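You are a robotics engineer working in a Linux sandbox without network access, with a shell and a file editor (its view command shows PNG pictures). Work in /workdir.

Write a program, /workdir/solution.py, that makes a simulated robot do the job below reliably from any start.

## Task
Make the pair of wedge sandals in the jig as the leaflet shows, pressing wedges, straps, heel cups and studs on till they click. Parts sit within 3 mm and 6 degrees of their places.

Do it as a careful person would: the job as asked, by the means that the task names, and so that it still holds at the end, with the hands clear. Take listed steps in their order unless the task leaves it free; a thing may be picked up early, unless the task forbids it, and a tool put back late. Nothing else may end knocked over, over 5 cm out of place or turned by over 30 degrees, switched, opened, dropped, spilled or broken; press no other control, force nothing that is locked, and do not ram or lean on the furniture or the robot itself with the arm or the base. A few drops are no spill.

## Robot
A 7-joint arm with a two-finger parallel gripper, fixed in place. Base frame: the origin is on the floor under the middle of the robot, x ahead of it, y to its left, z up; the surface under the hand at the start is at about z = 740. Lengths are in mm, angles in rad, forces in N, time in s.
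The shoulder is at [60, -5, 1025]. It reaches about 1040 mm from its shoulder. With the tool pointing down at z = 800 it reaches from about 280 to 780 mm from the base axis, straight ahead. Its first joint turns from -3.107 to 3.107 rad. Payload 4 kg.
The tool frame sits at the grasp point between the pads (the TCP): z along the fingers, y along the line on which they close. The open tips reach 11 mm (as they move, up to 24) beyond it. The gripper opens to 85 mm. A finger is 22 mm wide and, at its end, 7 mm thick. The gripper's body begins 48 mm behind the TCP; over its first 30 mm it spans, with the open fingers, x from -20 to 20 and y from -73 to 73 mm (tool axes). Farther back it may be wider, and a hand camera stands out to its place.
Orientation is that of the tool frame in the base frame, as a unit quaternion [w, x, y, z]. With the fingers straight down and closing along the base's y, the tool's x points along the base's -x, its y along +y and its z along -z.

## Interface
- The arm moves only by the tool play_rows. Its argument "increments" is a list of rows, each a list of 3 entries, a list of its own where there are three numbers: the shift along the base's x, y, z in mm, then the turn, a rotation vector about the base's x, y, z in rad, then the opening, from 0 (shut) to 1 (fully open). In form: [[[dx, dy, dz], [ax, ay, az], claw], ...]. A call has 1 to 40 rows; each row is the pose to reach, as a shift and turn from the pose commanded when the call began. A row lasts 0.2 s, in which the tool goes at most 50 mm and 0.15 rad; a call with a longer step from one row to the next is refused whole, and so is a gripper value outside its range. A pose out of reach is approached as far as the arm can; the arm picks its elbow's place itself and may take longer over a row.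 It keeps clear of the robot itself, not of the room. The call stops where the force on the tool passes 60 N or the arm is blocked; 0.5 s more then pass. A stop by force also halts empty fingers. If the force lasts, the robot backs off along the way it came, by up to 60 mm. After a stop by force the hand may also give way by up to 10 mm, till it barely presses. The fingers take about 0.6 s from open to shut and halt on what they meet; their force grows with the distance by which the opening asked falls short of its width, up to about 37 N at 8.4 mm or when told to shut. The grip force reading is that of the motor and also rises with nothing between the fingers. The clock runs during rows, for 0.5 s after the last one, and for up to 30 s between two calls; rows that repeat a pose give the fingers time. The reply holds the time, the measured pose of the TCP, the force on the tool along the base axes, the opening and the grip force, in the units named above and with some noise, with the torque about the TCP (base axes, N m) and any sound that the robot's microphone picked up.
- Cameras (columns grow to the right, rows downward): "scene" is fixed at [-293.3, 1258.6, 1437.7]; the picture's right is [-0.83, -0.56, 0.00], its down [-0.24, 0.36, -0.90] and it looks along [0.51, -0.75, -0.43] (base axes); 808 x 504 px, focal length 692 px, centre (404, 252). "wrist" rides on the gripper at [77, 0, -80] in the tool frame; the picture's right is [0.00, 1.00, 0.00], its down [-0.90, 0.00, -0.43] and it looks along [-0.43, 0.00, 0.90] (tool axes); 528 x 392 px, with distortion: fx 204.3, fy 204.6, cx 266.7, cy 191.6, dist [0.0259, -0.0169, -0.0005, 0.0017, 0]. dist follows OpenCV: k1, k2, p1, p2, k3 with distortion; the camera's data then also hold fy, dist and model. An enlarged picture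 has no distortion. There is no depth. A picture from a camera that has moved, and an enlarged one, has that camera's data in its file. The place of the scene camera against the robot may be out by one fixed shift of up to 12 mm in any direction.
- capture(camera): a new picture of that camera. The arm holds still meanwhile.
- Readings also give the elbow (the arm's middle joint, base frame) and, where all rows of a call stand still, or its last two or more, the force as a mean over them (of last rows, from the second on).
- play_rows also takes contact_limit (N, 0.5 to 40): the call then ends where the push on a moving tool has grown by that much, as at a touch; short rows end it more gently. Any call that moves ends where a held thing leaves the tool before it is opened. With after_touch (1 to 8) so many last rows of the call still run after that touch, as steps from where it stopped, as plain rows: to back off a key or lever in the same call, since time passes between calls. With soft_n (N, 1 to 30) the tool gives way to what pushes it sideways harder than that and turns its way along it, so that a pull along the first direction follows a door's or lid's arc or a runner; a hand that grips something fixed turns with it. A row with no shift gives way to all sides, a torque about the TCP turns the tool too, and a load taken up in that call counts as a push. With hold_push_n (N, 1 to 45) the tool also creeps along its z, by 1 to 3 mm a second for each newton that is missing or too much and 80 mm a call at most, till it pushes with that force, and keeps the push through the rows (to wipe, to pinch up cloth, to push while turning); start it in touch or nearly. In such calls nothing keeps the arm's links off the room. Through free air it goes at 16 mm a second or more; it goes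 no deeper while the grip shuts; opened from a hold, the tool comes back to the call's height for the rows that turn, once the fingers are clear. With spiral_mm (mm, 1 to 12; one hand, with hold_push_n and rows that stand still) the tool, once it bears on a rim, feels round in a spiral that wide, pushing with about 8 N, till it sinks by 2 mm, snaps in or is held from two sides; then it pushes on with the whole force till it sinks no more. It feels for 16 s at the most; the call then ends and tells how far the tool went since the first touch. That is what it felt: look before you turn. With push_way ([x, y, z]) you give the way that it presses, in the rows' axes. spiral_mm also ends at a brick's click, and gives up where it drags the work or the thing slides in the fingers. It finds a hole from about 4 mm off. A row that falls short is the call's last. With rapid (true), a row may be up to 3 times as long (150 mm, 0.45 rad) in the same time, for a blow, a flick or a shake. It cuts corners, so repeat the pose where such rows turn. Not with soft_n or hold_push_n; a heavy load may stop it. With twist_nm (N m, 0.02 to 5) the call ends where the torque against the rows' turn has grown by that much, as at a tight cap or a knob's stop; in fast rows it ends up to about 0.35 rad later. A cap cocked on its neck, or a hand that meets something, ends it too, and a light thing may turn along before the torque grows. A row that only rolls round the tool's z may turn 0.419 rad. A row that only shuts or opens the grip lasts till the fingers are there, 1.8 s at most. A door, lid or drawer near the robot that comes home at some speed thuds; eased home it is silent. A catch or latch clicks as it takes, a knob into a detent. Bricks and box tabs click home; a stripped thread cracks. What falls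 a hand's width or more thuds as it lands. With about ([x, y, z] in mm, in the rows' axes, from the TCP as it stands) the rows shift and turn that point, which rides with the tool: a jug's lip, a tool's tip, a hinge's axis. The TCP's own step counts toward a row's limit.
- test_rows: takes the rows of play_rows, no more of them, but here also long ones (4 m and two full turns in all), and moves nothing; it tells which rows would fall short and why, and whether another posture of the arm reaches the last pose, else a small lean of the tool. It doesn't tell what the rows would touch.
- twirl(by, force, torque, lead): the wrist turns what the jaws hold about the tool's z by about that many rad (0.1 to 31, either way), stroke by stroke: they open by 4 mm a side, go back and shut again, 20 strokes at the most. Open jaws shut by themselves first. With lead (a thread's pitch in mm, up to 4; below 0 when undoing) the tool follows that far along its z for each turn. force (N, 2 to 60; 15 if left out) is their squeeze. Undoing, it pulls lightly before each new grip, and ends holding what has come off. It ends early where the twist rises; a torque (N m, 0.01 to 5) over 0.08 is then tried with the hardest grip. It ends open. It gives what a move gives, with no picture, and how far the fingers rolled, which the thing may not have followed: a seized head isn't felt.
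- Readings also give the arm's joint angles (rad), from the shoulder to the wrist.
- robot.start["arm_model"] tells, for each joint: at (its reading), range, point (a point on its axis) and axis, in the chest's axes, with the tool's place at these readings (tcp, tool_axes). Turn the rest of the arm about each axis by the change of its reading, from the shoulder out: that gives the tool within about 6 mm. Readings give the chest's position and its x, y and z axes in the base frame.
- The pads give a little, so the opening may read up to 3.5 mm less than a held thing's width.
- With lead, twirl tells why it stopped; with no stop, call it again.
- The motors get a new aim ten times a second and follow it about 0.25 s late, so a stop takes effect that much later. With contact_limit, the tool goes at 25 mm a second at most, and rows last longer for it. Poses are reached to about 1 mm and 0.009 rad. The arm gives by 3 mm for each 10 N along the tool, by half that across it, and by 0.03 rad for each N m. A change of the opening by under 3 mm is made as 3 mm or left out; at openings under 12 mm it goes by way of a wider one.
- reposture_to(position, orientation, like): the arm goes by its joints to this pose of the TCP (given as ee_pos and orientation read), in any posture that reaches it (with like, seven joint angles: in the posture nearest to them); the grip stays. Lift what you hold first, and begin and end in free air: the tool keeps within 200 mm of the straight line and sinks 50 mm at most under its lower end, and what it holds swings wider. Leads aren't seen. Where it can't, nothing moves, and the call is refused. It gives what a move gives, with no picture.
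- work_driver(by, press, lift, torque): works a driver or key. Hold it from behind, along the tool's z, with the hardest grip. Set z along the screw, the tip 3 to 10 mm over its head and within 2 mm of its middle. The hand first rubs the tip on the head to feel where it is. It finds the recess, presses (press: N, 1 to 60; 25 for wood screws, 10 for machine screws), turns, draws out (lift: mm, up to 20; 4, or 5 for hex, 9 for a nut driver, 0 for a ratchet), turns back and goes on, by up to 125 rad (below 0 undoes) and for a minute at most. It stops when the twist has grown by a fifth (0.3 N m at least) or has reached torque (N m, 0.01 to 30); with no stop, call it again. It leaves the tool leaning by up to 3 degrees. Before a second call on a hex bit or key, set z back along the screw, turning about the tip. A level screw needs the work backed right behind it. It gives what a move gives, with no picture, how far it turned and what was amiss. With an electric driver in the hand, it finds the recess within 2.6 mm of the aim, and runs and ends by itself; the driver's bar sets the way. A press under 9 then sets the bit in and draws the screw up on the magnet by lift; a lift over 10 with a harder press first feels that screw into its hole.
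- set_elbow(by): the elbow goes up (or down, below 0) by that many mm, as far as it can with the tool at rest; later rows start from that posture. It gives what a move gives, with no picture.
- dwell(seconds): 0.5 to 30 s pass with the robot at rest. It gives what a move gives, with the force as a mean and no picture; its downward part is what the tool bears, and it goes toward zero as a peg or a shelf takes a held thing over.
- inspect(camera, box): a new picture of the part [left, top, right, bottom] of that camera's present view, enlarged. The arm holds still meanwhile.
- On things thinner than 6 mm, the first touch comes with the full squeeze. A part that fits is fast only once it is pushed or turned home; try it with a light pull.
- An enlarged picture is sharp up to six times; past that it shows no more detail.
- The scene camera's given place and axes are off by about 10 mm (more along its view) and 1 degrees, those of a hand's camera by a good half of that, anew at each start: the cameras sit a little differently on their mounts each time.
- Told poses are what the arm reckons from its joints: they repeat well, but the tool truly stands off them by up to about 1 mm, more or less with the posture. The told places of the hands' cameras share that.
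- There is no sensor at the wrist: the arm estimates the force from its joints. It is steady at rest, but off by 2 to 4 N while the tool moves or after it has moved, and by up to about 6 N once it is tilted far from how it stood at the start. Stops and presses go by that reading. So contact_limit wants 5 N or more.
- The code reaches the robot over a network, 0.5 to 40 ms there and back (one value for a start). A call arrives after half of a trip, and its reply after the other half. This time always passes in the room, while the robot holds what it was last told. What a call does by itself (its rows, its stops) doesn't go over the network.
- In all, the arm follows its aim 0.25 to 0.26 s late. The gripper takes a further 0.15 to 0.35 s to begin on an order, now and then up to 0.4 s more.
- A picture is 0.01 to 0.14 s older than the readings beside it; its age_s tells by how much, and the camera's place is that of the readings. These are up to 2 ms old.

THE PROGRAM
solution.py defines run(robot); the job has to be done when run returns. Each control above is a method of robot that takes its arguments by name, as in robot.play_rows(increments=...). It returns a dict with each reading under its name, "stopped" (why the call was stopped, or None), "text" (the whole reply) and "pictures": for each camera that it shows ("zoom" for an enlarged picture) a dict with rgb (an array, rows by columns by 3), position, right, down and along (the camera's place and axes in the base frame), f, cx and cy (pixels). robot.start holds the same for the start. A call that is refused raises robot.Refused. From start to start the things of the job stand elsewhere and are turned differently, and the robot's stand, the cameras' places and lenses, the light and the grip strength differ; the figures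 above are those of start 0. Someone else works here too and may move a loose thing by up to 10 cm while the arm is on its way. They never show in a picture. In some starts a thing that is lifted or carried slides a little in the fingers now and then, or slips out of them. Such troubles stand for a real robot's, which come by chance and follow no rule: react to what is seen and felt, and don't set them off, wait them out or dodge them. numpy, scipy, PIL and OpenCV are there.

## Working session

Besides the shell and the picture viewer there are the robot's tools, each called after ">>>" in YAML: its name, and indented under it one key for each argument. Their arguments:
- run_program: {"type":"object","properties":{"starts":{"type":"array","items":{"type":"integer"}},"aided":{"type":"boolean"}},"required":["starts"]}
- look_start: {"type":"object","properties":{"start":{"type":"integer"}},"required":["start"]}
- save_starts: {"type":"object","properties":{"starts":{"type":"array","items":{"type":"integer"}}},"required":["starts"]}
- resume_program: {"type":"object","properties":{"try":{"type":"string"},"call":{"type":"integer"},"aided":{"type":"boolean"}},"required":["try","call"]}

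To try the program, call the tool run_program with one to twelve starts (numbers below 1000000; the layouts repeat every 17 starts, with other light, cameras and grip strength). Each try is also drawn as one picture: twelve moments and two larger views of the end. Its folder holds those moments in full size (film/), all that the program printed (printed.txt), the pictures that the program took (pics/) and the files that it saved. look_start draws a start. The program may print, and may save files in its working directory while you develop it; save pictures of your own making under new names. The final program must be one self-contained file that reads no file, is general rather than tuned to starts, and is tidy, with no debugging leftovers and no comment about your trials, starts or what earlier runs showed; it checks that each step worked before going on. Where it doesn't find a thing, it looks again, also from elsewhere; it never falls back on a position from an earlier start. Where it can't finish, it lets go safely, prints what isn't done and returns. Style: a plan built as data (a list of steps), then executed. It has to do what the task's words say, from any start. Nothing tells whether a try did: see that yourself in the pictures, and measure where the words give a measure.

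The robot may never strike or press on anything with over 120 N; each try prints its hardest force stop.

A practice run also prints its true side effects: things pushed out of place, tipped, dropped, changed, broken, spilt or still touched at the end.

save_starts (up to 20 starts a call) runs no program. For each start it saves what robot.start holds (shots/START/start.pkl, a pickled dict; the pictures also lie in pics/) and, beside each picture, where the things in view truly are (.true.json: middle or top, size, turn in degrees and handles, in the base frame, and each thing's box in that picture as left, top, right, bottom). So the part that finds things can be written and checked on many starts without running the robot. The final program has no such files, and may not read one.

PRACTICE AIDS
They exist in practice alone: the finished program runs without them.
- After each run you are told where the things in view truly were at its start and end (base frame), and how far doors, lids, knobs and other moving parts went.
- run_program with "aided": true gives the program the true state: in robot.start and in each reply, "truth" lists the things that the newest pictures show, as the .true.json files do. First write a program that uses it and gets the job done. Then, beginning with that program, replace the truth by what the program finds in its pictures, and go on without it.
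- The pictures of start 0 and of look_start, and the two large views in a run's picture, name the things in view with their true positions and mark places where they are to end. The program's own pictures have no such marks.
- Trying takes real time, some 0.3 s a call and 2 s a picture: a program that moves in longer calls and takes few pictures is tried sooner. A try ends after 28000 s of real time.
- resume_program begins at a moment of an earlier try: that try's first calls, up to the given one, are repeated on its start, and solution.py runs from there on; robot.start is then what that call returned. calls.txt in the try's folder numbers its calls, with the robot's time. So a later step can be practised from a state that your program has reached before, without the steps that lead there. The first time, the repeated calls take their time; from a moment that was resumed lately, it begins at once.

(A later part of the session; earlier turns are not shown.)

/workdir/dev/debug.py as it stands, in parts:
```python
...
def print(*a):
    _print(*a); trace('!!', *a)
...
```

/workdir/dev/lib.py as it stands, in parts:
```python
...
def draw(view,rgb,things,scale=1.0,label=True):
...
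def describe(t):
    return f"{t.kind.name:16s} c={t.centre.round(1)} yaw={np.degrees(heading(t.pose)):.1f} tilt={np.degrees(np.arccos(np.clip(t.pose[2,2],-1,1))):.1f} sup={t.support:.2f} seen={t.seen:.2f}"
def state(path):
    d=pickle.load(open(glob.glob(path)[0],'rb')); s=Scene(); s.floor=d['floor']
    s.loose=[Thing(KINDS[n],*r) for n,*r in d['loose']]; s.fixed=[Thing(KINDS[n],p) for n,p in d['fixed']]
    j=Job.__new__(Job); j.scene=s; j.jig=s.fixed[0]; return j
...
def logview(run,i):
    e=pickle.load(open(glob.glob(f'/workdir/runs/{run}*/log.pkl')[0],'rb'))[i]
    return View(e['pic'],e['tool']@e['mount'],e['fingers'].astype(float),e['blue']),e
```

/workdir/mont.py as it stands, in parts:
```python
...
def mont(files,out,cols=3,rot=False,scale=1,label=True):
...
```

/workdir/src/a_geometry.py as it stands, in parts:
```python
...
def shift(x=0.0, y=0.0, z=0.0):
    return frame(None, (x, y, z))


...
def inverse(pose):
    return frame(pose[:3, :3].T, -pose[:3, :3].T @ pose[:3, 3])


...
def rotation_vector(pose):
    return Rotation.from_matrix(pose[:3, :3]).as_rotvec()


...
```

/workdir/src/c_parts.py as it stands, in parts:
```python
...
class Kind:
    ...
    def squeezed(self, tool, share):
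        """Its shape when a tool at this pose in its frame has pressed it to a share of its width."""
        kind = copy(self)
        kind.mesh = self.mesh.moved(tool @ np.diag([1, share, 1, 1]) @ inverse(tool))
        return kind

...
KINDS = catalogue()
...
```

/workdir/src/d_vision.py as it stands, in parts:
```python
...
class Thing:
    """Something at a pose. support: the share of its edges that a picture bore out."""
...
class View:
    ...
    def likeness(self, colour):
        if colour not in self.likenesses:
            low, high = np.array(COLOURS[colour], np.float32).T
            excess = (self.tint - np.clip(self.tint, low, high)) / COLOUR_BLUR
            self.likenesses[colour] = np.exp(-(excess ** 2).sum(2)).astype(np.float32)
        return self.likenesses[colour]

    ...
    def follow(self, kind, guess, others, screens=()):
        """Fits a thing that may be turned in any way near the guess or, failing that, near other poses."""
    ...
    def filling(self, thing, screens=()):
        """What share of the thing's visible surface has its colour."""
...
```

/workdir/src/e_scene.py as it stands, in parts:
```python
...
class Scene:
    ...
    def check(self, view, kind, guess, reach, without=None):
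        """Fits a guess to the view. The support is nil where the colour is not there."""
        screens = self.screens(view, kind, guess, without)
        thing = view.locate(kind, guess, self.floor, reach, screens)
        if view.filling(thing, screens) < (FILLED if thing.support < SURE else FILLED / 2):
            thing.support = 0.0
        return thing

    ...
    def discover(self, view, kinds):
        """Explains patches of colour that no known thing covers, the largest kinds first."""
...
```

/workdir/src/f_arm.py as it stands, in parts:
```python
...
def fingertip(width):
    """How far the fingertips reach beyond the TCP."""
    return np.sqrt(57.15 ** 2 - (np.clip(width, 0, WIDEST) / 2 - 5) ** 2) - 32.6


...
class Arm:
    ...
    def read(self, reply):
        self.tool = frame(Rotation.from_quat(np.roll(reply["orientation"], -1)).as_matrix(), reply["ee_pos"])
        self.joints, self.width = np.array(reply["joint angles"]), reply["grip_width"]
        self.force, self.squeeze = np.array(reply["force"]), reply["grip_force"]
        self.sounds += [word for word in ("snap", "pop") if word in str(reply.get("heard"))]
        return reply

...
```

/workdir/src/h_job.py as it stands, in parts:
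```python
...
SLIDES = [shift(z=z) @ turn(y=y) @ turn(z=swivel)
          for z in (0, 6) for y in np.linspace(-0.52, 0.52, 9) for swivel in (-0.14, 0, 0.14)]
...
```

View /workdir/tmp/a.png

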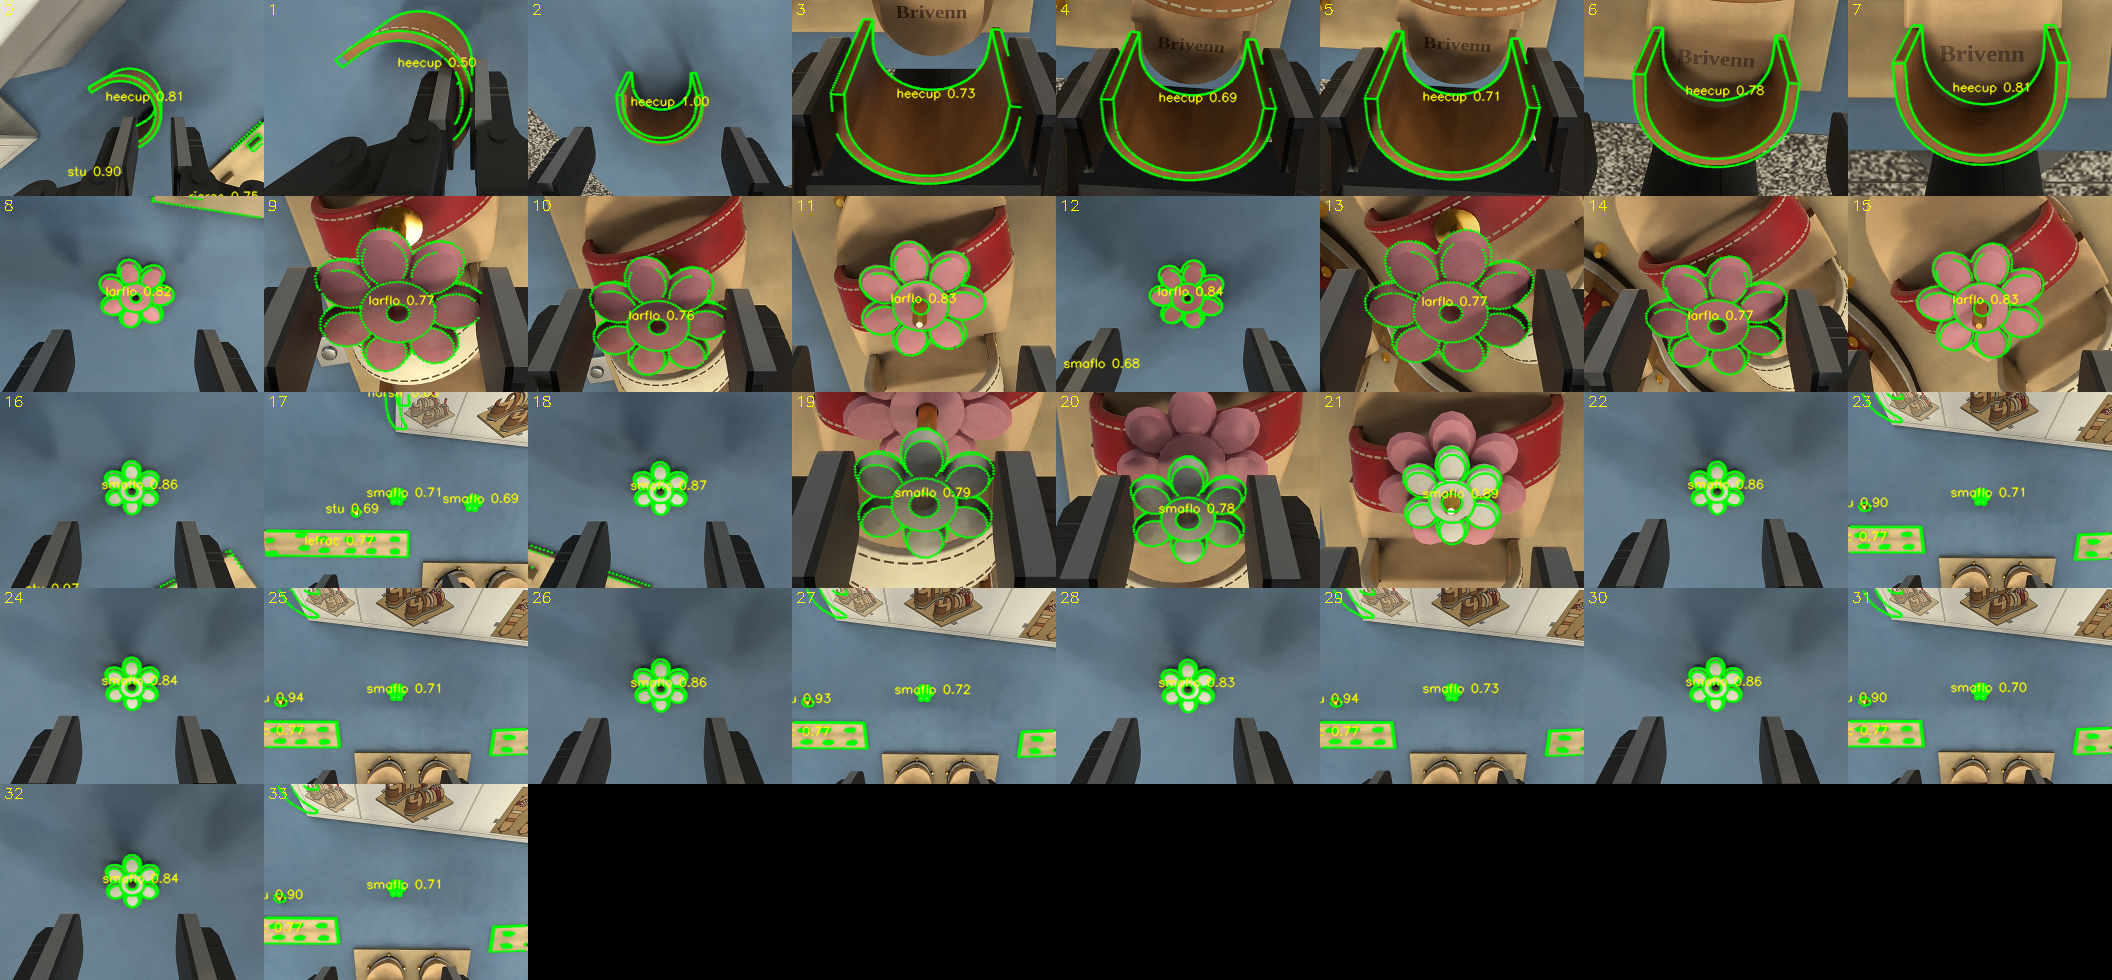

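```bash
cd /workdir; cat > dev/t11.py <<'E'
exec(open('/workdir/dev/lib.py').read())
v0,e0=logview('027',0); v,e=logview('027',1); k=KINDS['heel cup']
p0=[p for n,p,s in e0['fits'] if n==k.name][0]; tool0=e0['tool'].copy(); tool0[:3,3]=[726.05,-290.12,785.86]
load=inverse(tool0)@p0; g=e['tool']@load; ts=[]
for sh in (0.85,0.88,0.9,0.92,0.94,0.96,1):
    pads=e['tool']@shift(z=fingertip(6)-6)
    t=v.follow(k.squeezed(inverse(load),sh),g,[pads@s@inverse(pads)@g for s in SLIDES]); print(sh,e['width'],round(t.support,2),(inverse(g)@t.pose)[:3,3],np.degrees(rotation_vector(inverse(g)@t.pose))); ts.append(t)
v2,e2=logview('027',2); j=state('runs/027_start0/state_13.pkl'); s=j.scene; s.loose=[t for t in s.loose if t.kind is not k]
p=[p for n,p,_ in e2['fits'] if n==k.name][0]
for r in (3,6,10):
    f=s.check(v2,k,p,r); print(r,describe(f),v2.filling(f))
print([describe(t) for t in s.discover(v2,[k])])
lk=cv2.cvtColor((v2.likeness('brown')*255).astype(np.uint8),cv2.COLOR_GRAY2BGR)
mont([draw(v,e['pic']['rgb'],[Thing(k,g)]),draw(v,e['pic']['rgb'],[max(ts,key=lambda t:t.support)]),draw(v2,e2['pic']['rgb'],[f]),lk],'tmp/a.png',4)
E
python3 dev/t11.py
```

```text
0.85 6.8 0.56 [ 1.65 -0.01  7.69] [ 2.37 -0.24 -2.17]
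0.88 6.8 0.68 [0.99 0.23 4.16] [ 1.72 -0.51 -1.12]
0.9 6.8 0.8 [0.57 0.5  1.51] [ 1.31 -0.73 -0.58]
0.92 6.8 0.8 [0.2  0.6  0.21] [ 1.13 -0.74  1.3 ]
0.94 6.8 0.72 [-0.09  0.93 -2.14] [ 0.94 -0.92  2.65]
0.96 6.8 0.65 [-0.61  1.85 -7.79] [ 0.31 -1.22  2.02]
1 6.8 0.52 [-0.61  2.19 -9.84] [ 0.22 -1.67  5.52]
3 heel cup         c=[ 398.4 -439.9  761.9] yaw=-31.6 tilt=5.9 sup=0.33 seen=1.00 0.7858824
6 heel cup         c=[ 397.4 -443.2  760.5] yaw=-35.8 tilt=0.1 sup=0.84 seen=1.00 0.8209279
10 heel cup         c=[ 397.4 -443.2  760.5] yaw=-35.9 tilt=0.1 sup=0.84 seen=1.00 0.8230808
['heel cup         c=[ 397.3 -443.4  760.2] yaw=-35.7 tilt=0.4 sup=0.86 seen=1.00']
```

View /workdir/tmp/a.png

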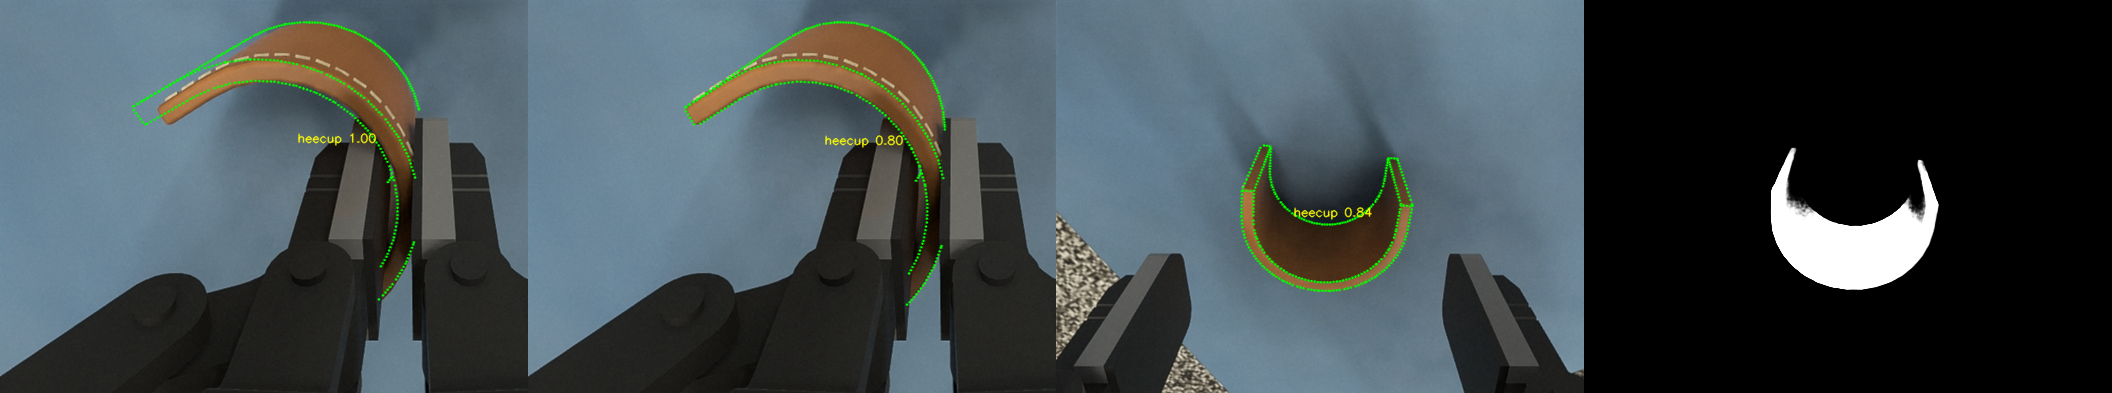

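```bash
cd /workdir && wc -l src/*.py && cat src/c_parts.py && cat src/h_job.py
```

```text
   82 src/a_geometry.py
  116 src/b_mesh.py
  295 src/c_parts.py
  260 src/d_vision.py
  190 src/e_scene.py
  199 src/f_arm.py
  156 src/g_planner.py
  345 src/h_job.py
 1643 total

# --------------------------------------------------------------------------------- parts
# Frame of the left sandal: x to its right, y to the toe, z up. The right one is its mirror.

MIRROR = np.diag([-1.0, 1, 1, 1])
SIDES = {"left": np.eye(4), "right": MIRROR}
SOLE = np.array([
    1.1, -116.0, 6.4, -114.8, 11.5, -112.8, 16.3, -109.8, 20.5, -105.7, 23.4, -101.1, 25.1,
    -95.9, 26.6, -89.4, 27.5, -82.3, 27.2, -73.8, 26.2, -62.4, 24.7, -49.1, 22.5, -36.5, 21.1,
    -27.3, 21.0, -18.7, 21.9, -9.0, 23.4, 1.5, 24.9, 9.3, 28.5, 17.3, 33.4, 27.9, 35.9, 36.5,
    38.4, 46.6, 39.9, 55.7, 40.4, 65.0, 40.3, 74.8, 39.3, 83.2, 37.4, 90.4, 34.7, 97.5, 31.8,
    103.2, 28.0, 108.2, 22.8, 112.1, 17.8, 114.5, 12.7, 116.1, 8.0, 116.0, 2.9, 115.2, -3.1,
    112.7, -9.5, 109.2, -15.7, 104.6, -21.6, 99.2, -26.6, 92.9, -30.8, 86.3, -34.0, 79.2, -36.9,
    70.7, -39.2, 61.7, -40.3, 54.0, -40.4, 45.8, -39.4, 35.1, -38.2, 24.2, -35.5, 11.9, -33.4,
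    -0.4, -31.8, -12.5, -31.3, -22.1, -31.2, -37.4, -31.2, -51.8, -31.5, -67.2, -31.9, -79.4,
    -31.3, -87.5, -29.7, -94.8, -27.8, -100.8, -24.7, -105.8, -20.3, -110.0, -15.0, -113.3,
    -9.9, -115.1, -4.1, -116.0]).reshape(-1, 2)
SOLE_PINS = (-2.65, -61.9), (-1.84, 35.9)
SOLE_IN_JIG = shift(x=-57.75)
JIG_PINS = ((-59.9, -120.5), (-92.1, -94.85), (-27.6, -94.85), (-91.8, 89.8), (-15.25, 89.8),
            (-47.9, 120.4))
JIG_THICKNESS = 10.2
NOTCHES = (((-44.33, -23.42, 17.66), (3.6, 22.46, 20.88), (57.43, 80.37, 34.16)),
           ((-44.33, -23.42, -26.85), (3.6, 22.46, -30.21), (45.51, 68.36, -32.84)))
NOTCH_FLOOR, HEEL_LEDGE = 7.52, 25.62
HEEL_CENTRE, HEEL_RADIUS, HEEL_END = (-2.15, -86.84), 23.54, -75.86
TOE_SKEW = 0.171
RACK_TABS = ((-135.5, 8.1), (-135.5, -20), (-64.6, 20.1), (-64.6, -7.8), (-22.6, 12), (-22.6, -12),
             (32.3, 12), (32.3, -12), (75.7, 13), (75.7, -13), (124.1, 13), (124.1, -13))


def jig_mesh():
    pins = [lathe([(4, 0), (4, 3.83), (1.9, 7.16)], 12).moved(shift(*at)) for at in JIG_PINS]
    clamp = prism(rectangle(-143, -121.2, -59, -39), -JIG_THICKNESS, 0).without_edges()
    half = joined([marking(SOLE, 0).moved(SOLE_IN_JIG), clamp] + pins)
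    letter = np.array([[-75, 34.1], [-43.6, 34.1], [-43.6, 41], [-66.1, 41], [-66.1, 76.1], [-75, 76.1]])
    board = prism(rectangle(-121.14, 121.14, -129.24, 128.9), -JIG_THICKNESS, 0)
    return board + half + half.moved(MIRROR) + marking(letter, 0)


def outsole_mesh():
    pin = lathe([(3.5, 8), (3.5, 22), (1.45, 25)], 16)
    return joined([prism(SOLE, 0.6, 8, 0.8)] + [pin.moved(shift(*at)) for at in SOLE_PINS])


def midsole_mesh():
    return joined([prism(SOLE, 0.6, 9, 0.8)] + [marking(circle(3.78) + at, 9) for at in SOLE_PINS])


def wedge_mesh():
    """A base plate, a ledge for the heel cup and the notched, sloping body."""
    toe = np.argmax(SOLE[:, 1])
    flanks = SOLE[:toe + 1], np.vstack([SOLE[:1], SOLE[:toe - 1:-1]])
    rims, ledges = [], []
    for flank, notches in zip(flanks, NOTCHES):
        def edge(y):
            return np.interp(y, flank[:, 1], flank[:, 0]), y, 1
        rim, last = [edge(HEEL_END)], HEEL_END
        for start, end, wall in notches:
            rim += [(x, y, 1) for x, y in flank if last + 2 < y < start - 2]
            rim += [edge(start), (wall, start, 0), (wall, end, 0), edge(end)]
            last = end
        rims.append(rim + [(x, y, 1) for x, y in flank if y > last + 2])
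        ledges.append([(x, y) for x, y in flank if y < HEEL_END - 2] + [edge(HEEL_END + 1)[:2]])
    arc = -circle(HEEL_RADIUS, 28)[:15] + HEEL_CENTRE
    core = level(np.vstack([[arc[0, 0], HEEL_END], arc, [arc[-1, 0], HEEL_END]]), 0)
    plan = np.vstack([core, rims[0], rims[1][-2::-1]])
    outline, bevel = plan[:, :2], 1.22 * plan[:, 2]
    fall = np.clip((outline[:, 1] + 70.04) / 114.48, 0, 1)
    top = 35.64 - 18.08 * fall ** 2 * (3 - 2 * fall)
    face = inset(outline, bevel)
    corner = (bevel > 0) & (np.roll(bevel, 1) * np.roll(bevel, -1) == 0)
    face[corner] = outline[corner] - np.sign(outline[corner]) * [1.22, 0]
    body = loft([level(outline, 0.76), level(outline, top - bevel - 0.01), level(face, top)])
    ledge = inset(np.array(ledges[1][:0:-1] + ledges[0]), 0.08)
    return body + prism(inset(SOLE, 0.08), 0.8, NOTCH_FLOOR) + prism(ledge, 3, HEEL_LEDGE)


def toe_strap_mesh():
    skew = np.eye(4)
    skew[1, 0] = TOE_SKEW
    post = lathe([(2.33, 44), (2.33, 62.25), (0.95, 64.2)], 16)
    collar = lathe([(7.94, 43.1), (7.94, 44.75)])
    return arch(75.4, 43.6, 31.7, 22.05, 3.75, 0.5).moved(skew) + collar + post


def heel_cup_mesh():
    return arch(55.6, 37.7, 27.75, 41.9, 3.84, 0.5).moved(shift(0, 9.95, 20.95) @ turn(x=np.pi / 2))


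def flower_mesh(petals, at, length, width, waist, top, hub, hub_top):
    oval = circle(1, 14) * [width, length]
    petal = loft([level(oval * size + [0, at], z) for size, z in ((0.78, 0), (1, waist), (0.8, top))])
    ring = joined([petal.moved(turn(z=2 * np.pi * k / petals)) for k in range(petals)])
    return ring + prism(circle(hub, 24), 0, hub_top) + marking(circle(2.93), hub_top)


def stud_mesh():
    return lathe([(7.45, 0), (7.45, 8.82), (5.83, 11.79), (3, 12.8)], 24)


def rack_mesh():
    tabs = [prism(rectangle(-6.9, 6.9, -1.7, 1.7) + at, 4.1, 13) for at in RACK_TABS]
    return joined([prism(rectangle(-151.65, 151.65, -26.8, 26.8), 0, 4.1)] + tabs)


def slab(x0, x1, y0, y1, height):
    """A box in small facets, so that a camera close by still sees most of them whole."""
    corners = rectangle(x0, x1, y0, y1)
    outline = np.vstack([np.linspace(a, b, 5)[:-1] for a, b in zip(corners, np.roll(corners, -1, 0))])
    return loft([level(outline, z) for z in np.linspace(0, height, 5)])


def leaflet_mesh():
    foot = prism(rectangle(-180, 180, 10, 150), 0, 3).without_edges()
    return slab(-210, 210, 0, 4, 298).moved(shift(z=9.1) @ turn(x=-0.54)) + foot


def cloud(mesh):
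    """Points on the surface, about a millimetre apart."""
    random = np.random.default_rng(0)
    a, b, c = mesh.triangles.transpose(1, 0, 2)
    area = np.linalg.norm(np.cross(b - a, c - a), axis=1)
    chosen = random.choice(len(a), min(int(area.sum() / 2), 100000), p=area / area.sum())
    faces = (random.dirichlet([1, 1, 1], len(chosen))[..., None] * mesh.triangles[chosen]).sum(1)
    start, along = mesh.edges[:, 0], mesh.edges[:, 1] - mesh.edges[:, 0]
    count = np.ceil(np.linalg.norm(along, axis=1) / 1.5).astype(int)
    share = np.concatenate([np.arange(n) / n for n in count if n])[:, None]
    return np.vstack([faces, np.repeat(start, count, 0) + np.repeat(along, count, 0) * share])


def thinned(points, spacing):
    cells = np.floor(points / spacing) @ 4096.0 ** np.arange(points.shape[1])
    return points[np.unique(cells, return_index=True)[1]]


class Pinch(NamedTuple):
    """The pads close along `axis` on what lies within `reach` of `point`, `depth` from their tips."""
    point: tuple
    axis: tuple
    reach: float
    depth: float
    price: float = 0.0
    to_seat: bool = True


class Press(NamedTuple):
    """The fingertips, this far open along the thing's x, bear down on both sides of `point`."""
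    point: tuple
    opening: float = 0.0


class Kind:
    """A sort of thing.

    turns: in how many turns about its z it looks the same. downs: which of its directions
    may point down when it rests. pinches: the ways to hold it. press: the way to push it home.
    seat_lean: how far the fingers may lean while they put it on the sandal. give: by what
    share of its width a soft thing is squeezed.
    """

    def __init__(self, name, mesh, colour, turns=1, downs=(-UP,), pinches=(), press=None, seat_lean=0.3, give=0.0):
        self.name, self.mesh, self.colour, self.downs = name, mesh, colour, unit(downs)
        self.pinches, self.press, self.seat_lean, self.give = pinches, press, seat_lean, give
        self.symmetries = [turn(z=2 * np.pi * k / turns) for k in range(turns)]
        self.points = cloud(mesh)
        self.corners = np.unique(mesh.triangles.reshape(-1, 3).round(3), axis=0)
        self.centre = (self.corners.min(0) + self.corners.max(0)) / 2
        if turns > 1:
            self.centre[:2] = 0
        self.radius = np.linalg.norm(self.corners - self.centre, axis=1).max()
        self.area = min(4 * len(thinned(apply(align(down, -UP), self.points)[:, :2], 2))
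                        for down in self.downs)

    def offset(self, seat, pose):
        """How far it is off its seat, at the worst point; a round thing may be spun in any way."""
        if len(self.symmetries) > 2:
            pose = pose @ turn(z=-heading(inverse(seat) @ pose))
        return mismatch(self, seat, pose)

    def squeezed(self, tool, share):
        """Its shape when a tool at this pose in its frame has pressed it to a share of its width."""
        kind = copy(self)
        kind.mesh = self.mesh.moved(tool @ np.diag([1, share, 1, 1]) @ inverse(tool))
        return kind

    def standing(self, rotation, spot):
        """The pose with this rotation, its centre over the spot and its lowest point as high."""
        x, y, _ = apply(rotation, self.centre)
        return shift(*spot - np.array([x, y, apply(rotation, self.corners)[:, 2].min()])) @ rotation

    def resting(self, pose, floor):
        """The pose of rest on the floor that is nearest to this one."""
        downs = np.vstack([apply(pose @ s, self.downs) - pose[:3, 3] for s in self.symmetries])
        rotation = align(downs[np.argmin(downs[:, 2])], -UP) @ frame(pose[:3, :3])
        return self.standing(rotation, [*apply(pose, self.centre)[:2], floor])


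def sole_pinches(z, depth):
    places = (-20, 0), (-34, 1), (-8, 1.5), (-52, 2), (-70, 4), (62, 5)
    return [Pinch((0, y, z), (1, 0, 0), 50, depth, price) for y, price in places]


def wall_pinches(span, height, rise, skew=0.0):
    """Pinches on the wall of an arch, all along it."""
    a, b, angle = span / 2 - 2, rise - 2, np.linspace(0, np.pi, 13)
    spots = [(a * np.cos(t), height - rise + b * np.sin(t), b * np.cos(t), a * np.sin(t)) for t in angle]
    spots += [(x, z, x, 0) for x in (a, -a) for z in np.arange(8, height - rise - 4, 14)]
    return [Pinch((x, skew * x, z), (dx, 0, dz), 9, 4, 2.5, False) for x, z, dx, dz in spots]


def strap(name, mesh, colour, span, height, rise, grips, skew=0.0):
    pinches = [Pinch((0, 0, z), (1, 0, 0), 50, 4, price) for z, price in grips]
    pinches += wall_pinches(span, height, rise, skew)
    press = Press((0, 0, height + 1), 9) if skew else Press((0, 0, height))
    return Kind(name, mesh, colour, 2, (-UP, (skew, -1, 0)), pinches, press, 0.15)


def flower(name, colour, petals, *shape):
    pinches = [Pinch((0, 0, shape[3]), (*axis, 0), 30, 2.6, 1.5 * (petals % 2 == k % 2 == 0))
               for k, axis in enumerate(circle(1, 2 * petals)[:petals, ::-1])]
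    press = Press((0, 0, shape[-1]), 9)
    return Kind(name, flower_mesh(petals, *shape), colour, petals, pinches=pinches, press=press)


def heel_cup():
    upright = shift(0, 9.95, 34) @ turn(x=np.pi / 2)
    walls = [p._replace(point=apply(upright, p.point), axis=upright[:3, :3] @ p.axis, depth=12)
             for p in wall_pinches(55.6, 37.7, 27.75)]
    across = [Pinch((0, 2, 26), (1, 0, 0), 50, 8), Pinch((0, 2, 34), (1, 0, 0), 50, 5, 1)]
    return Kind("heel cup", heel_cup_mesh(), "brown", pinches=across + walls,
                press=Press((0, -2, 41.9), 44), seat_lean=0.15, give=0.09)


def catalogue():
    kinds = [
        Kind("jig", jig_mesh(), "wood"),
        Kind("leaflet", leaflet_mesh(), "pale"),
        Kind("box", slab(-159, 159, -97, 97, 110), "pale", 2),
        strap("narrow strap", arch(59.7, 58.7, 31.87, 18.07, 3.86, 0.5), "pale", 59.7, 58.7, 31.87, ((23, 0), (13, 1))),
        strap("instep strap", arch(53.15, 79.7, 31.87, 19.96, 3.8, 0.5), "brown", 53.15, 79.7, 31.87, ((38, 0), (24, 1), (10, 2))),
        heel_cup(),
        flower("large flower", "pink", 7, 14.69, 8.31, 6.93, 3.25, 5.8, 9.63, 6.79),
        flower("small flower", "pale", 6, 9.94, 5.63, 4.71, 2.56, 5.12, 6.53, 6.12),
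        Kind("stud", stud_mesh(), "brass", 12, press=Press((0, 0, 12.8)),
             pinches=[Pinch((0, 0, 6), (*axis, 0), 20, 3.5) for axis in circle(1, 12)[:6]]),
    ]
    for side, mirror in SIDES.items():
        kinds += [
            Kind(f"{side} rack", rack_mesh().moved(mirror), "wood"),
            Kind(f"{side} outsole", outsole_mesh().moved(mirror), "black",
                 pinches=sole_pinches(5, 3), press=Press((0, -13, 8)), give=0.32),
            Kind(f"{side} midsole", midsole_mesh().moved(mirror), "pale",
                 pinches=sole_pinches(5, 3.2), press=Press((0, -13, 9)), give=0.12),
            Kind(f"{side} wedge", wedge_mesh().moved(mirror), "wood",
                 pinches=sole_pinches(12, 8), press=Press((0, -2, 26.6))),
            strap(f"{side} toe strap", toe_strap_mesh().moved(mirror), "red", 75.4, 43.6, 31.7, ((15.3, 0), (18, 0.5)),
                  TOE_SKEW * mirror[0, 0]),
        ]
    return {kind.name: kind for kind in kinds}


KINDS = catalogue()
FURNITURE = [KINDS["leaflet"], KINDS["box"]]
LOOSE_KINDS = [kind for kind in KINDS.values() if kind.pinches or "rack" in kind.name]


class Step(NamedTuple):
    """A part goes to its seat in the jig's frame, aimed by the part `base` that is there already.

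    entry: how high over the seat it meets the pins or notches that guide it.
    """
    title: str
    kind: Kind
    seat: np.ndarray
    base: Kind
    entry: float
    clicks: bool


LEAFLET = (
    ("{} outsole", (0, 0, 0), "jig", 7.2, False),
    ("{} midsole", (0, 0, 8), "jig", 17, False),
    ("{} wedge", (0, 0, 17), "jig", 8, True),
    ("{} toe strap", (0.66, 62.92, 24.52), "{} wedge", 10.1, True),
    ("narrow strap", (-4.67, 13.03, 24.52), "{} wedge", 15.3, True),
    ("instep strap", (-4.6, -33.88, 24.52), "{} wedge", 24.8, True),
    ("heel cup", (*HEEL_CENTRE, 42.62), "{} wedge", 10, True),
    ("large flower", (0.66, 62.92, 69.27), "{} toe strap", 19.5, False),
    ("small flower", (0.66, 62.92, 76.06), "{} toe strap", 12.7, False),
    ("stud", (0.66, 62.92, 82.18), "{} toe strap", 6.6, True),
)
PLAN = [Step(f"{side} {name.removeprefix('{} ')}", KINDS[name.format(side)],
             mirror @ SOLE_IN_JIG @ shift(*seat) @ mirror, KINDS[base.format(side)], entry, clicks)
        for name, seat, base, entry, clicks in LEAFLET for side, mirror in SIDES.items()]

# ----------------------------------------------------------------------------------- job

CALIBRATION_VIEWS = (0.5, np.pi / 2, 1.7), (0.45, np.pi, 0.2), (0.15, 0, -0.2), (0.5, -np.pi / 2, -1.7)
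SURVEY = [(x, 0) for x in range(520, -521, -260)] + [(x, 290) for x in range(-520, 521, 260)]
SEARCHES = (400, 0.9, 0.0), (280, -0.9, 0.0), (330, 2.2, 1.0)
ATTEMPTS = 6
SLIDES = [shift(z=z) @ turn(y=y) @ turn(z=swivel)
< truncated lines 314-357 >
...               return jig
        raise Trouble("the jig is not to be seen")

    def calibrate(self):
        """Finds the jig's pose and the camera's true place on the hand from several views."""
        arm, jig, sightings = self.arm, self.find_jig(), []
        for n, (lean, lean_to, spin) in enumerate(CALIBRATION_VIEWS[::-1 if arm.joints[6] > 0 else 1]):
            poses = [arm.viewpoint(jig.centre, 330, lean * part, lean_to, spin) for part in (1, 0.7, 0.4, 0)]
            pose = next((pose for pose in poses if reachable(pose)), poses[-1])
            if n:
                arm.travel(pose, self.scene.terrain())
            else:
                arm.unwind(pose)
            seen = jig_in(arm.view(apply(jig.pose, 1.1 * jig.kind.corners)), jig.centre[:2], 70)
            if seen:
                sightings.append((arm.tool, seen))
        if len(sightings) < 3:
            raise Trouble("the camera could not be calibrated")
        arm.mount, pose, _ = calibrated(sightings, arm.mount)
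        self.jig = Thing(jig.kind, pose)
        self.scene.fixed, self.scene.floor = [self.jig], pose[2, 3] - JIG_THICKNESS

    def look_at(self, target, distance=400, spin=None, lean_to=0.0):
        """Takes in what lies round a point of the table, from as steeply above as the arm can."""
        arm, terrain = self.arm, self.scene.terrain()
        if spin is None:
            spin = wrap(heading(self.jig.pose) + np.pi / 2 - azimuth(target))
        for lean in np.arange(0.1, 0.9, 0.1):
            pose = arm.viewpoint(target, distance, lean, lean_to, spin)
            if reachable(pose) and terrain.clearance(apply(pose, BODY_POINTS), 22) > 20:
                arm.travel(pose, terrain)
                field = level(rectangle(-0.6, 0.34, -0.6, 0.6), 1) * distance
                view = arm.view(apply(pose @ shift(*arm.mount[:3, 3]), field))
                self.scene.update(view, LOOSE_KINDS)
                return view

    def survey(self):
        arm, target = self.arm, apply(self.jig.pose, [100, 400, 0])
        ahead = wrap(heading(self.jig.pose) + np.pi / 2 - azimuth(target))
        arm.travel(arm.viewpoint(target, 620, 0.7, ahead, ahead), self.scene.terrain())
        self.scene.furnish(arm.view(), self.jig.pose)
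        for x, y in SURVEY:
            self.look_at(apply(self.jig.pose, [x, y, -JIG_THICKNESS]))

    def glance(self, centre, radius):
        """Takes in what lies round a point, from where the hand is."""
        around = centre + level(circle(radius, 12), 0)
        self.scene.update(self.arm.view(np.vstack([around, around + 20 * UP])), LOOSE_KINDS)

    def follow_up(self):
        """Looks round the places from which things have gone."""
        gone, self.scene.gone = self.scene.gone, []
        for thing in gone:
            self.look_at(np.r_[thing.centre[:2], self.scene.floor], 330)
        self.scene.gone = []

    def search(self, kind):
        """Looks all over the table for a sort of part, from nearer and from other sides each time."""
        for distance, spin, lean_to in SEARCHES:
            places = [apply(self.jig.pose, [x, y, -JIG_THICKNESS]) for x, y in search_grid(distance)]
            while places:
                places.sort(key=lambda place: -np.linalg.norm(place - self.arm.tool[:3, 3]))
                self.look_at(places.pop(), distance, spin, lean_to)
                if self.scene.find(kind):
                    return
        raise Missing(f"no {kind.name} is to be found")

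    def route(self, step):
        terrain = Terrain([t for t in self.scene.loose + self.scene.fixed], self.scene.floor)
        return Route(step.kind, self.jig.pose @ step.seat, self.scene.spots(self.jig.pose, step.kind, terrain), terrain)

    def approach(self, route):
        """Goes over the part that is best to take, till a look from there bears the plan out."""
        arm, scene, looked = self.arm, self.scene, None
        for _ in range(8):
            self.follow_up()
            if not scene.find(route.kind):
                self.search(route.kind)
            options = [(route.from_pose(t.pose, scene.terrain(t), arm.tool), t) for t in scene.find(route.kind)]
            move, thing = min(options, key=lambda option: option[0].price - 4 * option[1].support)
            if not move.grasp:
                raise Trouble(f"the {route.kind.name} can't be taken")
            hover = shift(z=40 + thing.kind.radius / 2) @ thing.pose @ move.grasp.pose
            arm.opening = move.grasp.opening
            distance, angle = difference(hover, arm.tool)
            if looked is thing and distance < 15 and angle < 0.3:
                return thing, move.grasp
            arm.travel(hover, scene.terrain())
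            self.glance(thing.centre, thing.kind.radius + 35)
            looked = min(scene.find(route.kind), key=lambda t: np.linalg.norm(t.centre - thing.centre), default=None)
        raise Trouble(f"the {route.kind.name} does not keep its place")

    def pick(self, thing, grasp):
        arm, kind, goal = self.arm, thing.kind, thing.pose @ grasp.pose
        shut, opened = [apply(goal, fingers(FINGER_POINTS, width))[:, 2].min() - self.scene.floor
                        for width in (grasp.width, grasp.opening)]
        arm.line(shift(z=apply(thing.pose, kind.corners)[:, 2].max() - self.scene.floor + 12) @ goal, 20)
        if shut < 1.2:
            touched = arm.lower(shift(z=-opened - 4) @ goal, 7)
            off = arm.tool[2, 3] - goal[2, 3] + opened
            blocked, goal = off > 2.5, shift(z=off * touched) @ goal
        else:
            blocked = arm.lower(goal, 1)
        if blocked:
            raise Trouble("the fingers met something")
        if shut < 1.2:
            arm.line(goal)
        soft = kind.give and grasp.width > 20
        arm.grip((1 - kind.give) * grasp.width if soft else 0)
        if not (arm.squeeze > 2 if soft else -4.5 < arm.width - grasp.width < 3):
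            arm.grip(grasp.opening)
            raise Trouble("the grip missed")
        self.scene.loose.remove(thing)
        arm.load, self.grasp = Thing(kind, inverse(arm.tool) @ thing.pose), grasp
        arm.line(shift(z=25) @ arm.aim, 10)
        if not arm.holding:
            raise Trouble("the part slipped out")

    def check_load(self, points=()):
        """Measures how the part sits in the fingers. Gives the picture, which also holds the points."""
        arm, kind = self.arm, self.arm.load.kind
        pose = arm.tool @ arm.load.pose
        corners = apply(pose, kind.centre + (kind.corners - kind.centre) * (1 + 8 / kind.radius))
        view = arm.view(np.vstack([corners, *points]))
        squashed = kind.give and 20 < arm.width < self.grasp.width - 1
        shape = kind.squeezed(inverse(arm.load.pose), (arm.width - 0.6) / self.grasp.width if squashed else 1)
        pads = arm.tool @ shift(z=fingertip(arm.width) - 6)
        held = view.follow(shape, pose, [pads @ slide @ inverse(pads) @ pose for slide in SLIDES])
        if held.support < LIKELY:
            raise Trouble(f"the {kind.name} is not seen in the hand")
        arm.load = Thing(kind, inverse(arm.tool) @ held.pose, held.support)
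        return view

    def carry(self, step, route):
        """Takes the part over its seat, or over a resting place if the grip does not do for that."""
        arm, checked = self.arm, False
        for _ in range(5):
            move = route.from_hand(self.grasp, arm.load, arm.tool)
            hover = shift(z=step.entry * move.seats + 18) @ move.goal @ move.grasp.pose
            distance, angle = difference(hover, arm.tool)
            if checked and distance < 15 and angle < 0.3:
                return move
            arm.travel(hover, self.scene.terrain())
            checked = self.check_load()
        raise Trouble("the part does not keep its place in the hand")

    def release(self):
        arm = self.arm
        thing, arm.load = Thing(arm.load.kind, arm.tool @ arm.load.pose), None
        arm.grip(self.grasp.opening)
        top = apply(thing.pose, thing.kind.corners)[:, 2].max()
        arm.line(shift(z=max(top - arm.tool[2, 3], 0) + 45) @ arm.aim, 15)
        return thing

    def rest(self, move):
        """Sets the part down on the table."""
        arm, goal = self.arm, move.goal @ move.grasp.pose
        arm.line(shift(z=12) @ goal, 20)
        arm.lower(shift(z=-4) @ goal, 7)
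        thing = self.release()
        thing.pose = thing.kind.resting(thing.pose, self.scene.floor)
        self.scene.loose.append(thing)

    def base_of(self, step):
        seat = (self.jig.pose @ step.seat)[:3, 3]
        return min((t for t in self.scene.fixed if t.kind is step.base), key=lambda t: np.linalg.norm(t.centre - seat))

    def correction(self, view, step, part):
        """How the seat lies in this picture, as against where it was thought to be."""
        base = self.base_of(step)
        screens = self.scene.screens(view, base.kind, base.pose, base) + [part.triangles]
        seen = view.fit(base.kind, base.pose, LEVEL, 2.5, screens)
        return seen.pose @ inverse(base.pose) if seen.support > LIKELY else np.eye(4)

    def aim(self, step, seat):
        """Lines the part up just over its seat. Tells the tool's pose that would have it seated."""
        arm, goal = self.arm, seat @ inverse(self.arm.load.pose)
        for _ in range(4):
            arm.line(shift(z=step.entry + 6) @ goal, 10)
            view = self.check_load([apply(seat, step.kind.corners * [1.3, 1.3, 1] - 10 * UP)])
            held = Thing(step.kind, arm.tool @ arm.load.pose)
            before, goal = goal, self.correction(view, step, held) @ seat @ inverse(arm.load.pose)
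            distance, angle = difference(before, goal)
            if distance < 1.5 and angle < 0.03:
                break
        arm.line(shift(z=step.entry + 3) @ goal, 1.5)
        return goal

    def insert(self, step, seat):
        """Lets the part down into its seat, feeling for the way in where it catches."""
        arm = self.arm
        for _ in range(3):
            home = self.aim(step, seat)
            arm.sounds.clear()
            arm.lower(shift(z=-3) @ home, step.entry + 6)
            for over, options in ((2.5 if step.clicks else 0.8, {}), (3, {"spiral_mm": 2})):
                if arm.tool[2, 3] > home[2, 3] + over and arm.holding and not arm.clicked:
                    arm.push(10, **options)
            is_in = arm.tool[2, 3] < home[2, 3] + 3.5
            if is_in and step.clicks and arm.holding and not arm.clicked:
                arm.push(np.clip(0.55 * arm.squeeze, 8, 20))
            if arm.force[2] > 6:
                arm.push(3)
            if is_in or arm.clicked or not arm.holding:
                return self.release()
        raise Trouble("the part does not go in")

    def press(self, step, seat):
        """Pushes a part home with the fingertips, harder and harder till it clicks."""
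        arm, press = self.arm, step.kind.press
        goals = [seat @ symmetry @ shift(*press.point) @ turn(z=quarter) @ DOWN @ shift(z=-fingertip(press.opening))
                 for symmetry in step.kind.symmetries for quarter in (np.pi / 2, -np.pi / 2)]
        goal = min(goals, key=lambda goal: difference(goal, arm.tool)[1] + 9 * ~reachable(goal))
        arm.opening = press.opening
        arm.travel(shift(z=40) @ goal, self.scene.terrain())
        arm.lower(shift(z=-3) @ goal, 8)
        for force in (24, 28, 32, 36, 40, 45) if step.clicks else (10,):
            if not arm.clicked:
                arm.push(force)
        arm.push(3)
        arm.opening = 70
        arm.line(shift(z=50) @ arm.aim, 15)

    def observe(self, step, seat):
        """The part as it lies at its seat."""
        kind = step.kind
        view = self.arm.view(apply(seat, kind.centre + (kind.corners - kind.centre) * (1 + 16 / kind.radius)))
        centre = shift(*apply(seat, kind.centre))
        askew = [centre @ tilt @ inverse(centre) @ seat for tilt in TILTS]
        part = view.follow(kind, seat, askew, self.scene.screens(view, kind, seat))
        part.pose = inverse(self.correction(view, step, part)) @ part.pose
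        return part

    def settle(self, step, seat):
        """Makes sure that the part is home: by its click if it has one, and by its looks."""
        arm, scene = self.arm, self.scene
        for tries in range(3):
            part = self.observe(step, seat)
            off = step.kind.offset(seat, part.pose) if part.support > LIKELY else np.inf
            if arm.clicked if step.clicks else off < 2:
                scene.fixed.append(Thing(step.kind, seat))
                return
            if off == np.inf:
                arm.travel(arm.viewpoint(part.centre, 200, 0.3, 0, 1.2 * tries - 0.6), scene.terrain())
            elif off < 6:
                scene.loose.append(part)
                self.press(step, seat)
                scene.loose.remove(part)
        (scene.loose if part.support > LIKELY else scene.gone).append(part)
        raise Trouble("the part is not home")

    def fetch_and_seat(self, step, route):
        for _ in range(6):
            self.pick(*self.approach(route))
            move = self.carry(step, route)
            if move.seats:
                self.insert(step, move.goal)
                return self.settle(step, move.goal)
            self.rest(move)
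        raise Trouble("no grip was found that seats the part")

    def set_down(self):
        """Puts what is in the hand on a free place of the table, as nearly at rest as the arm can."""
        arm, scene, load = self.arm, self.scene, self.arm.load
        terrain = scene.terrain()
        rest = frame(load.kind.resting(arm.tool @ load.pose, scene.floor)[:3, :3])
        goals = [load.kind.standing(turn(z=yaw) @ rest, spot) @ inverse(load.pose)
                 for spot in scene.spots(self.jig.pose, load.kind, terrain) for yaw in np.arange(12) * np.pi / 6]
        goal = min(goals, key=lambda goal: apart(arm.tool, goal) + 9 * ~reachable(goal), default=arm.aim)
        arm.travel(shift(z=35) @ goal, terrain)
        arm.lower(shift(z=-10) @ goal, 15)
        scene.gone.append(self.release())

    def recover(self):
        """Gets the hand empty and clear, and looks at where it went wrong."""
        arm, scene = self.arm, self.scene
        place = arm.tool[:3, 3].copy()
        arm.line(shift(z=max(scene.floor + 170 - place[2], 30)) @ arm.aim, 15)
        if arm.holding:
            self.set_down()
        arm.load, arm.opening = None, 70
        self.look_at(np.r_[place[:2], scene.floor], 330)

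    def do(self, step):
        """Takes one step of the plan; after any trouble it takes it up anew."""
        for _ in range(ATTEMPTS):
            try:
                return self.fetch_and_seat(step, self.route(step))
            except Missing:
                raise
            except Trouble as trouble:
                print(f"{step.title}: {trouble}")
                self.recover()
        raise Trouble(f"the {step.title} would not go on")
```

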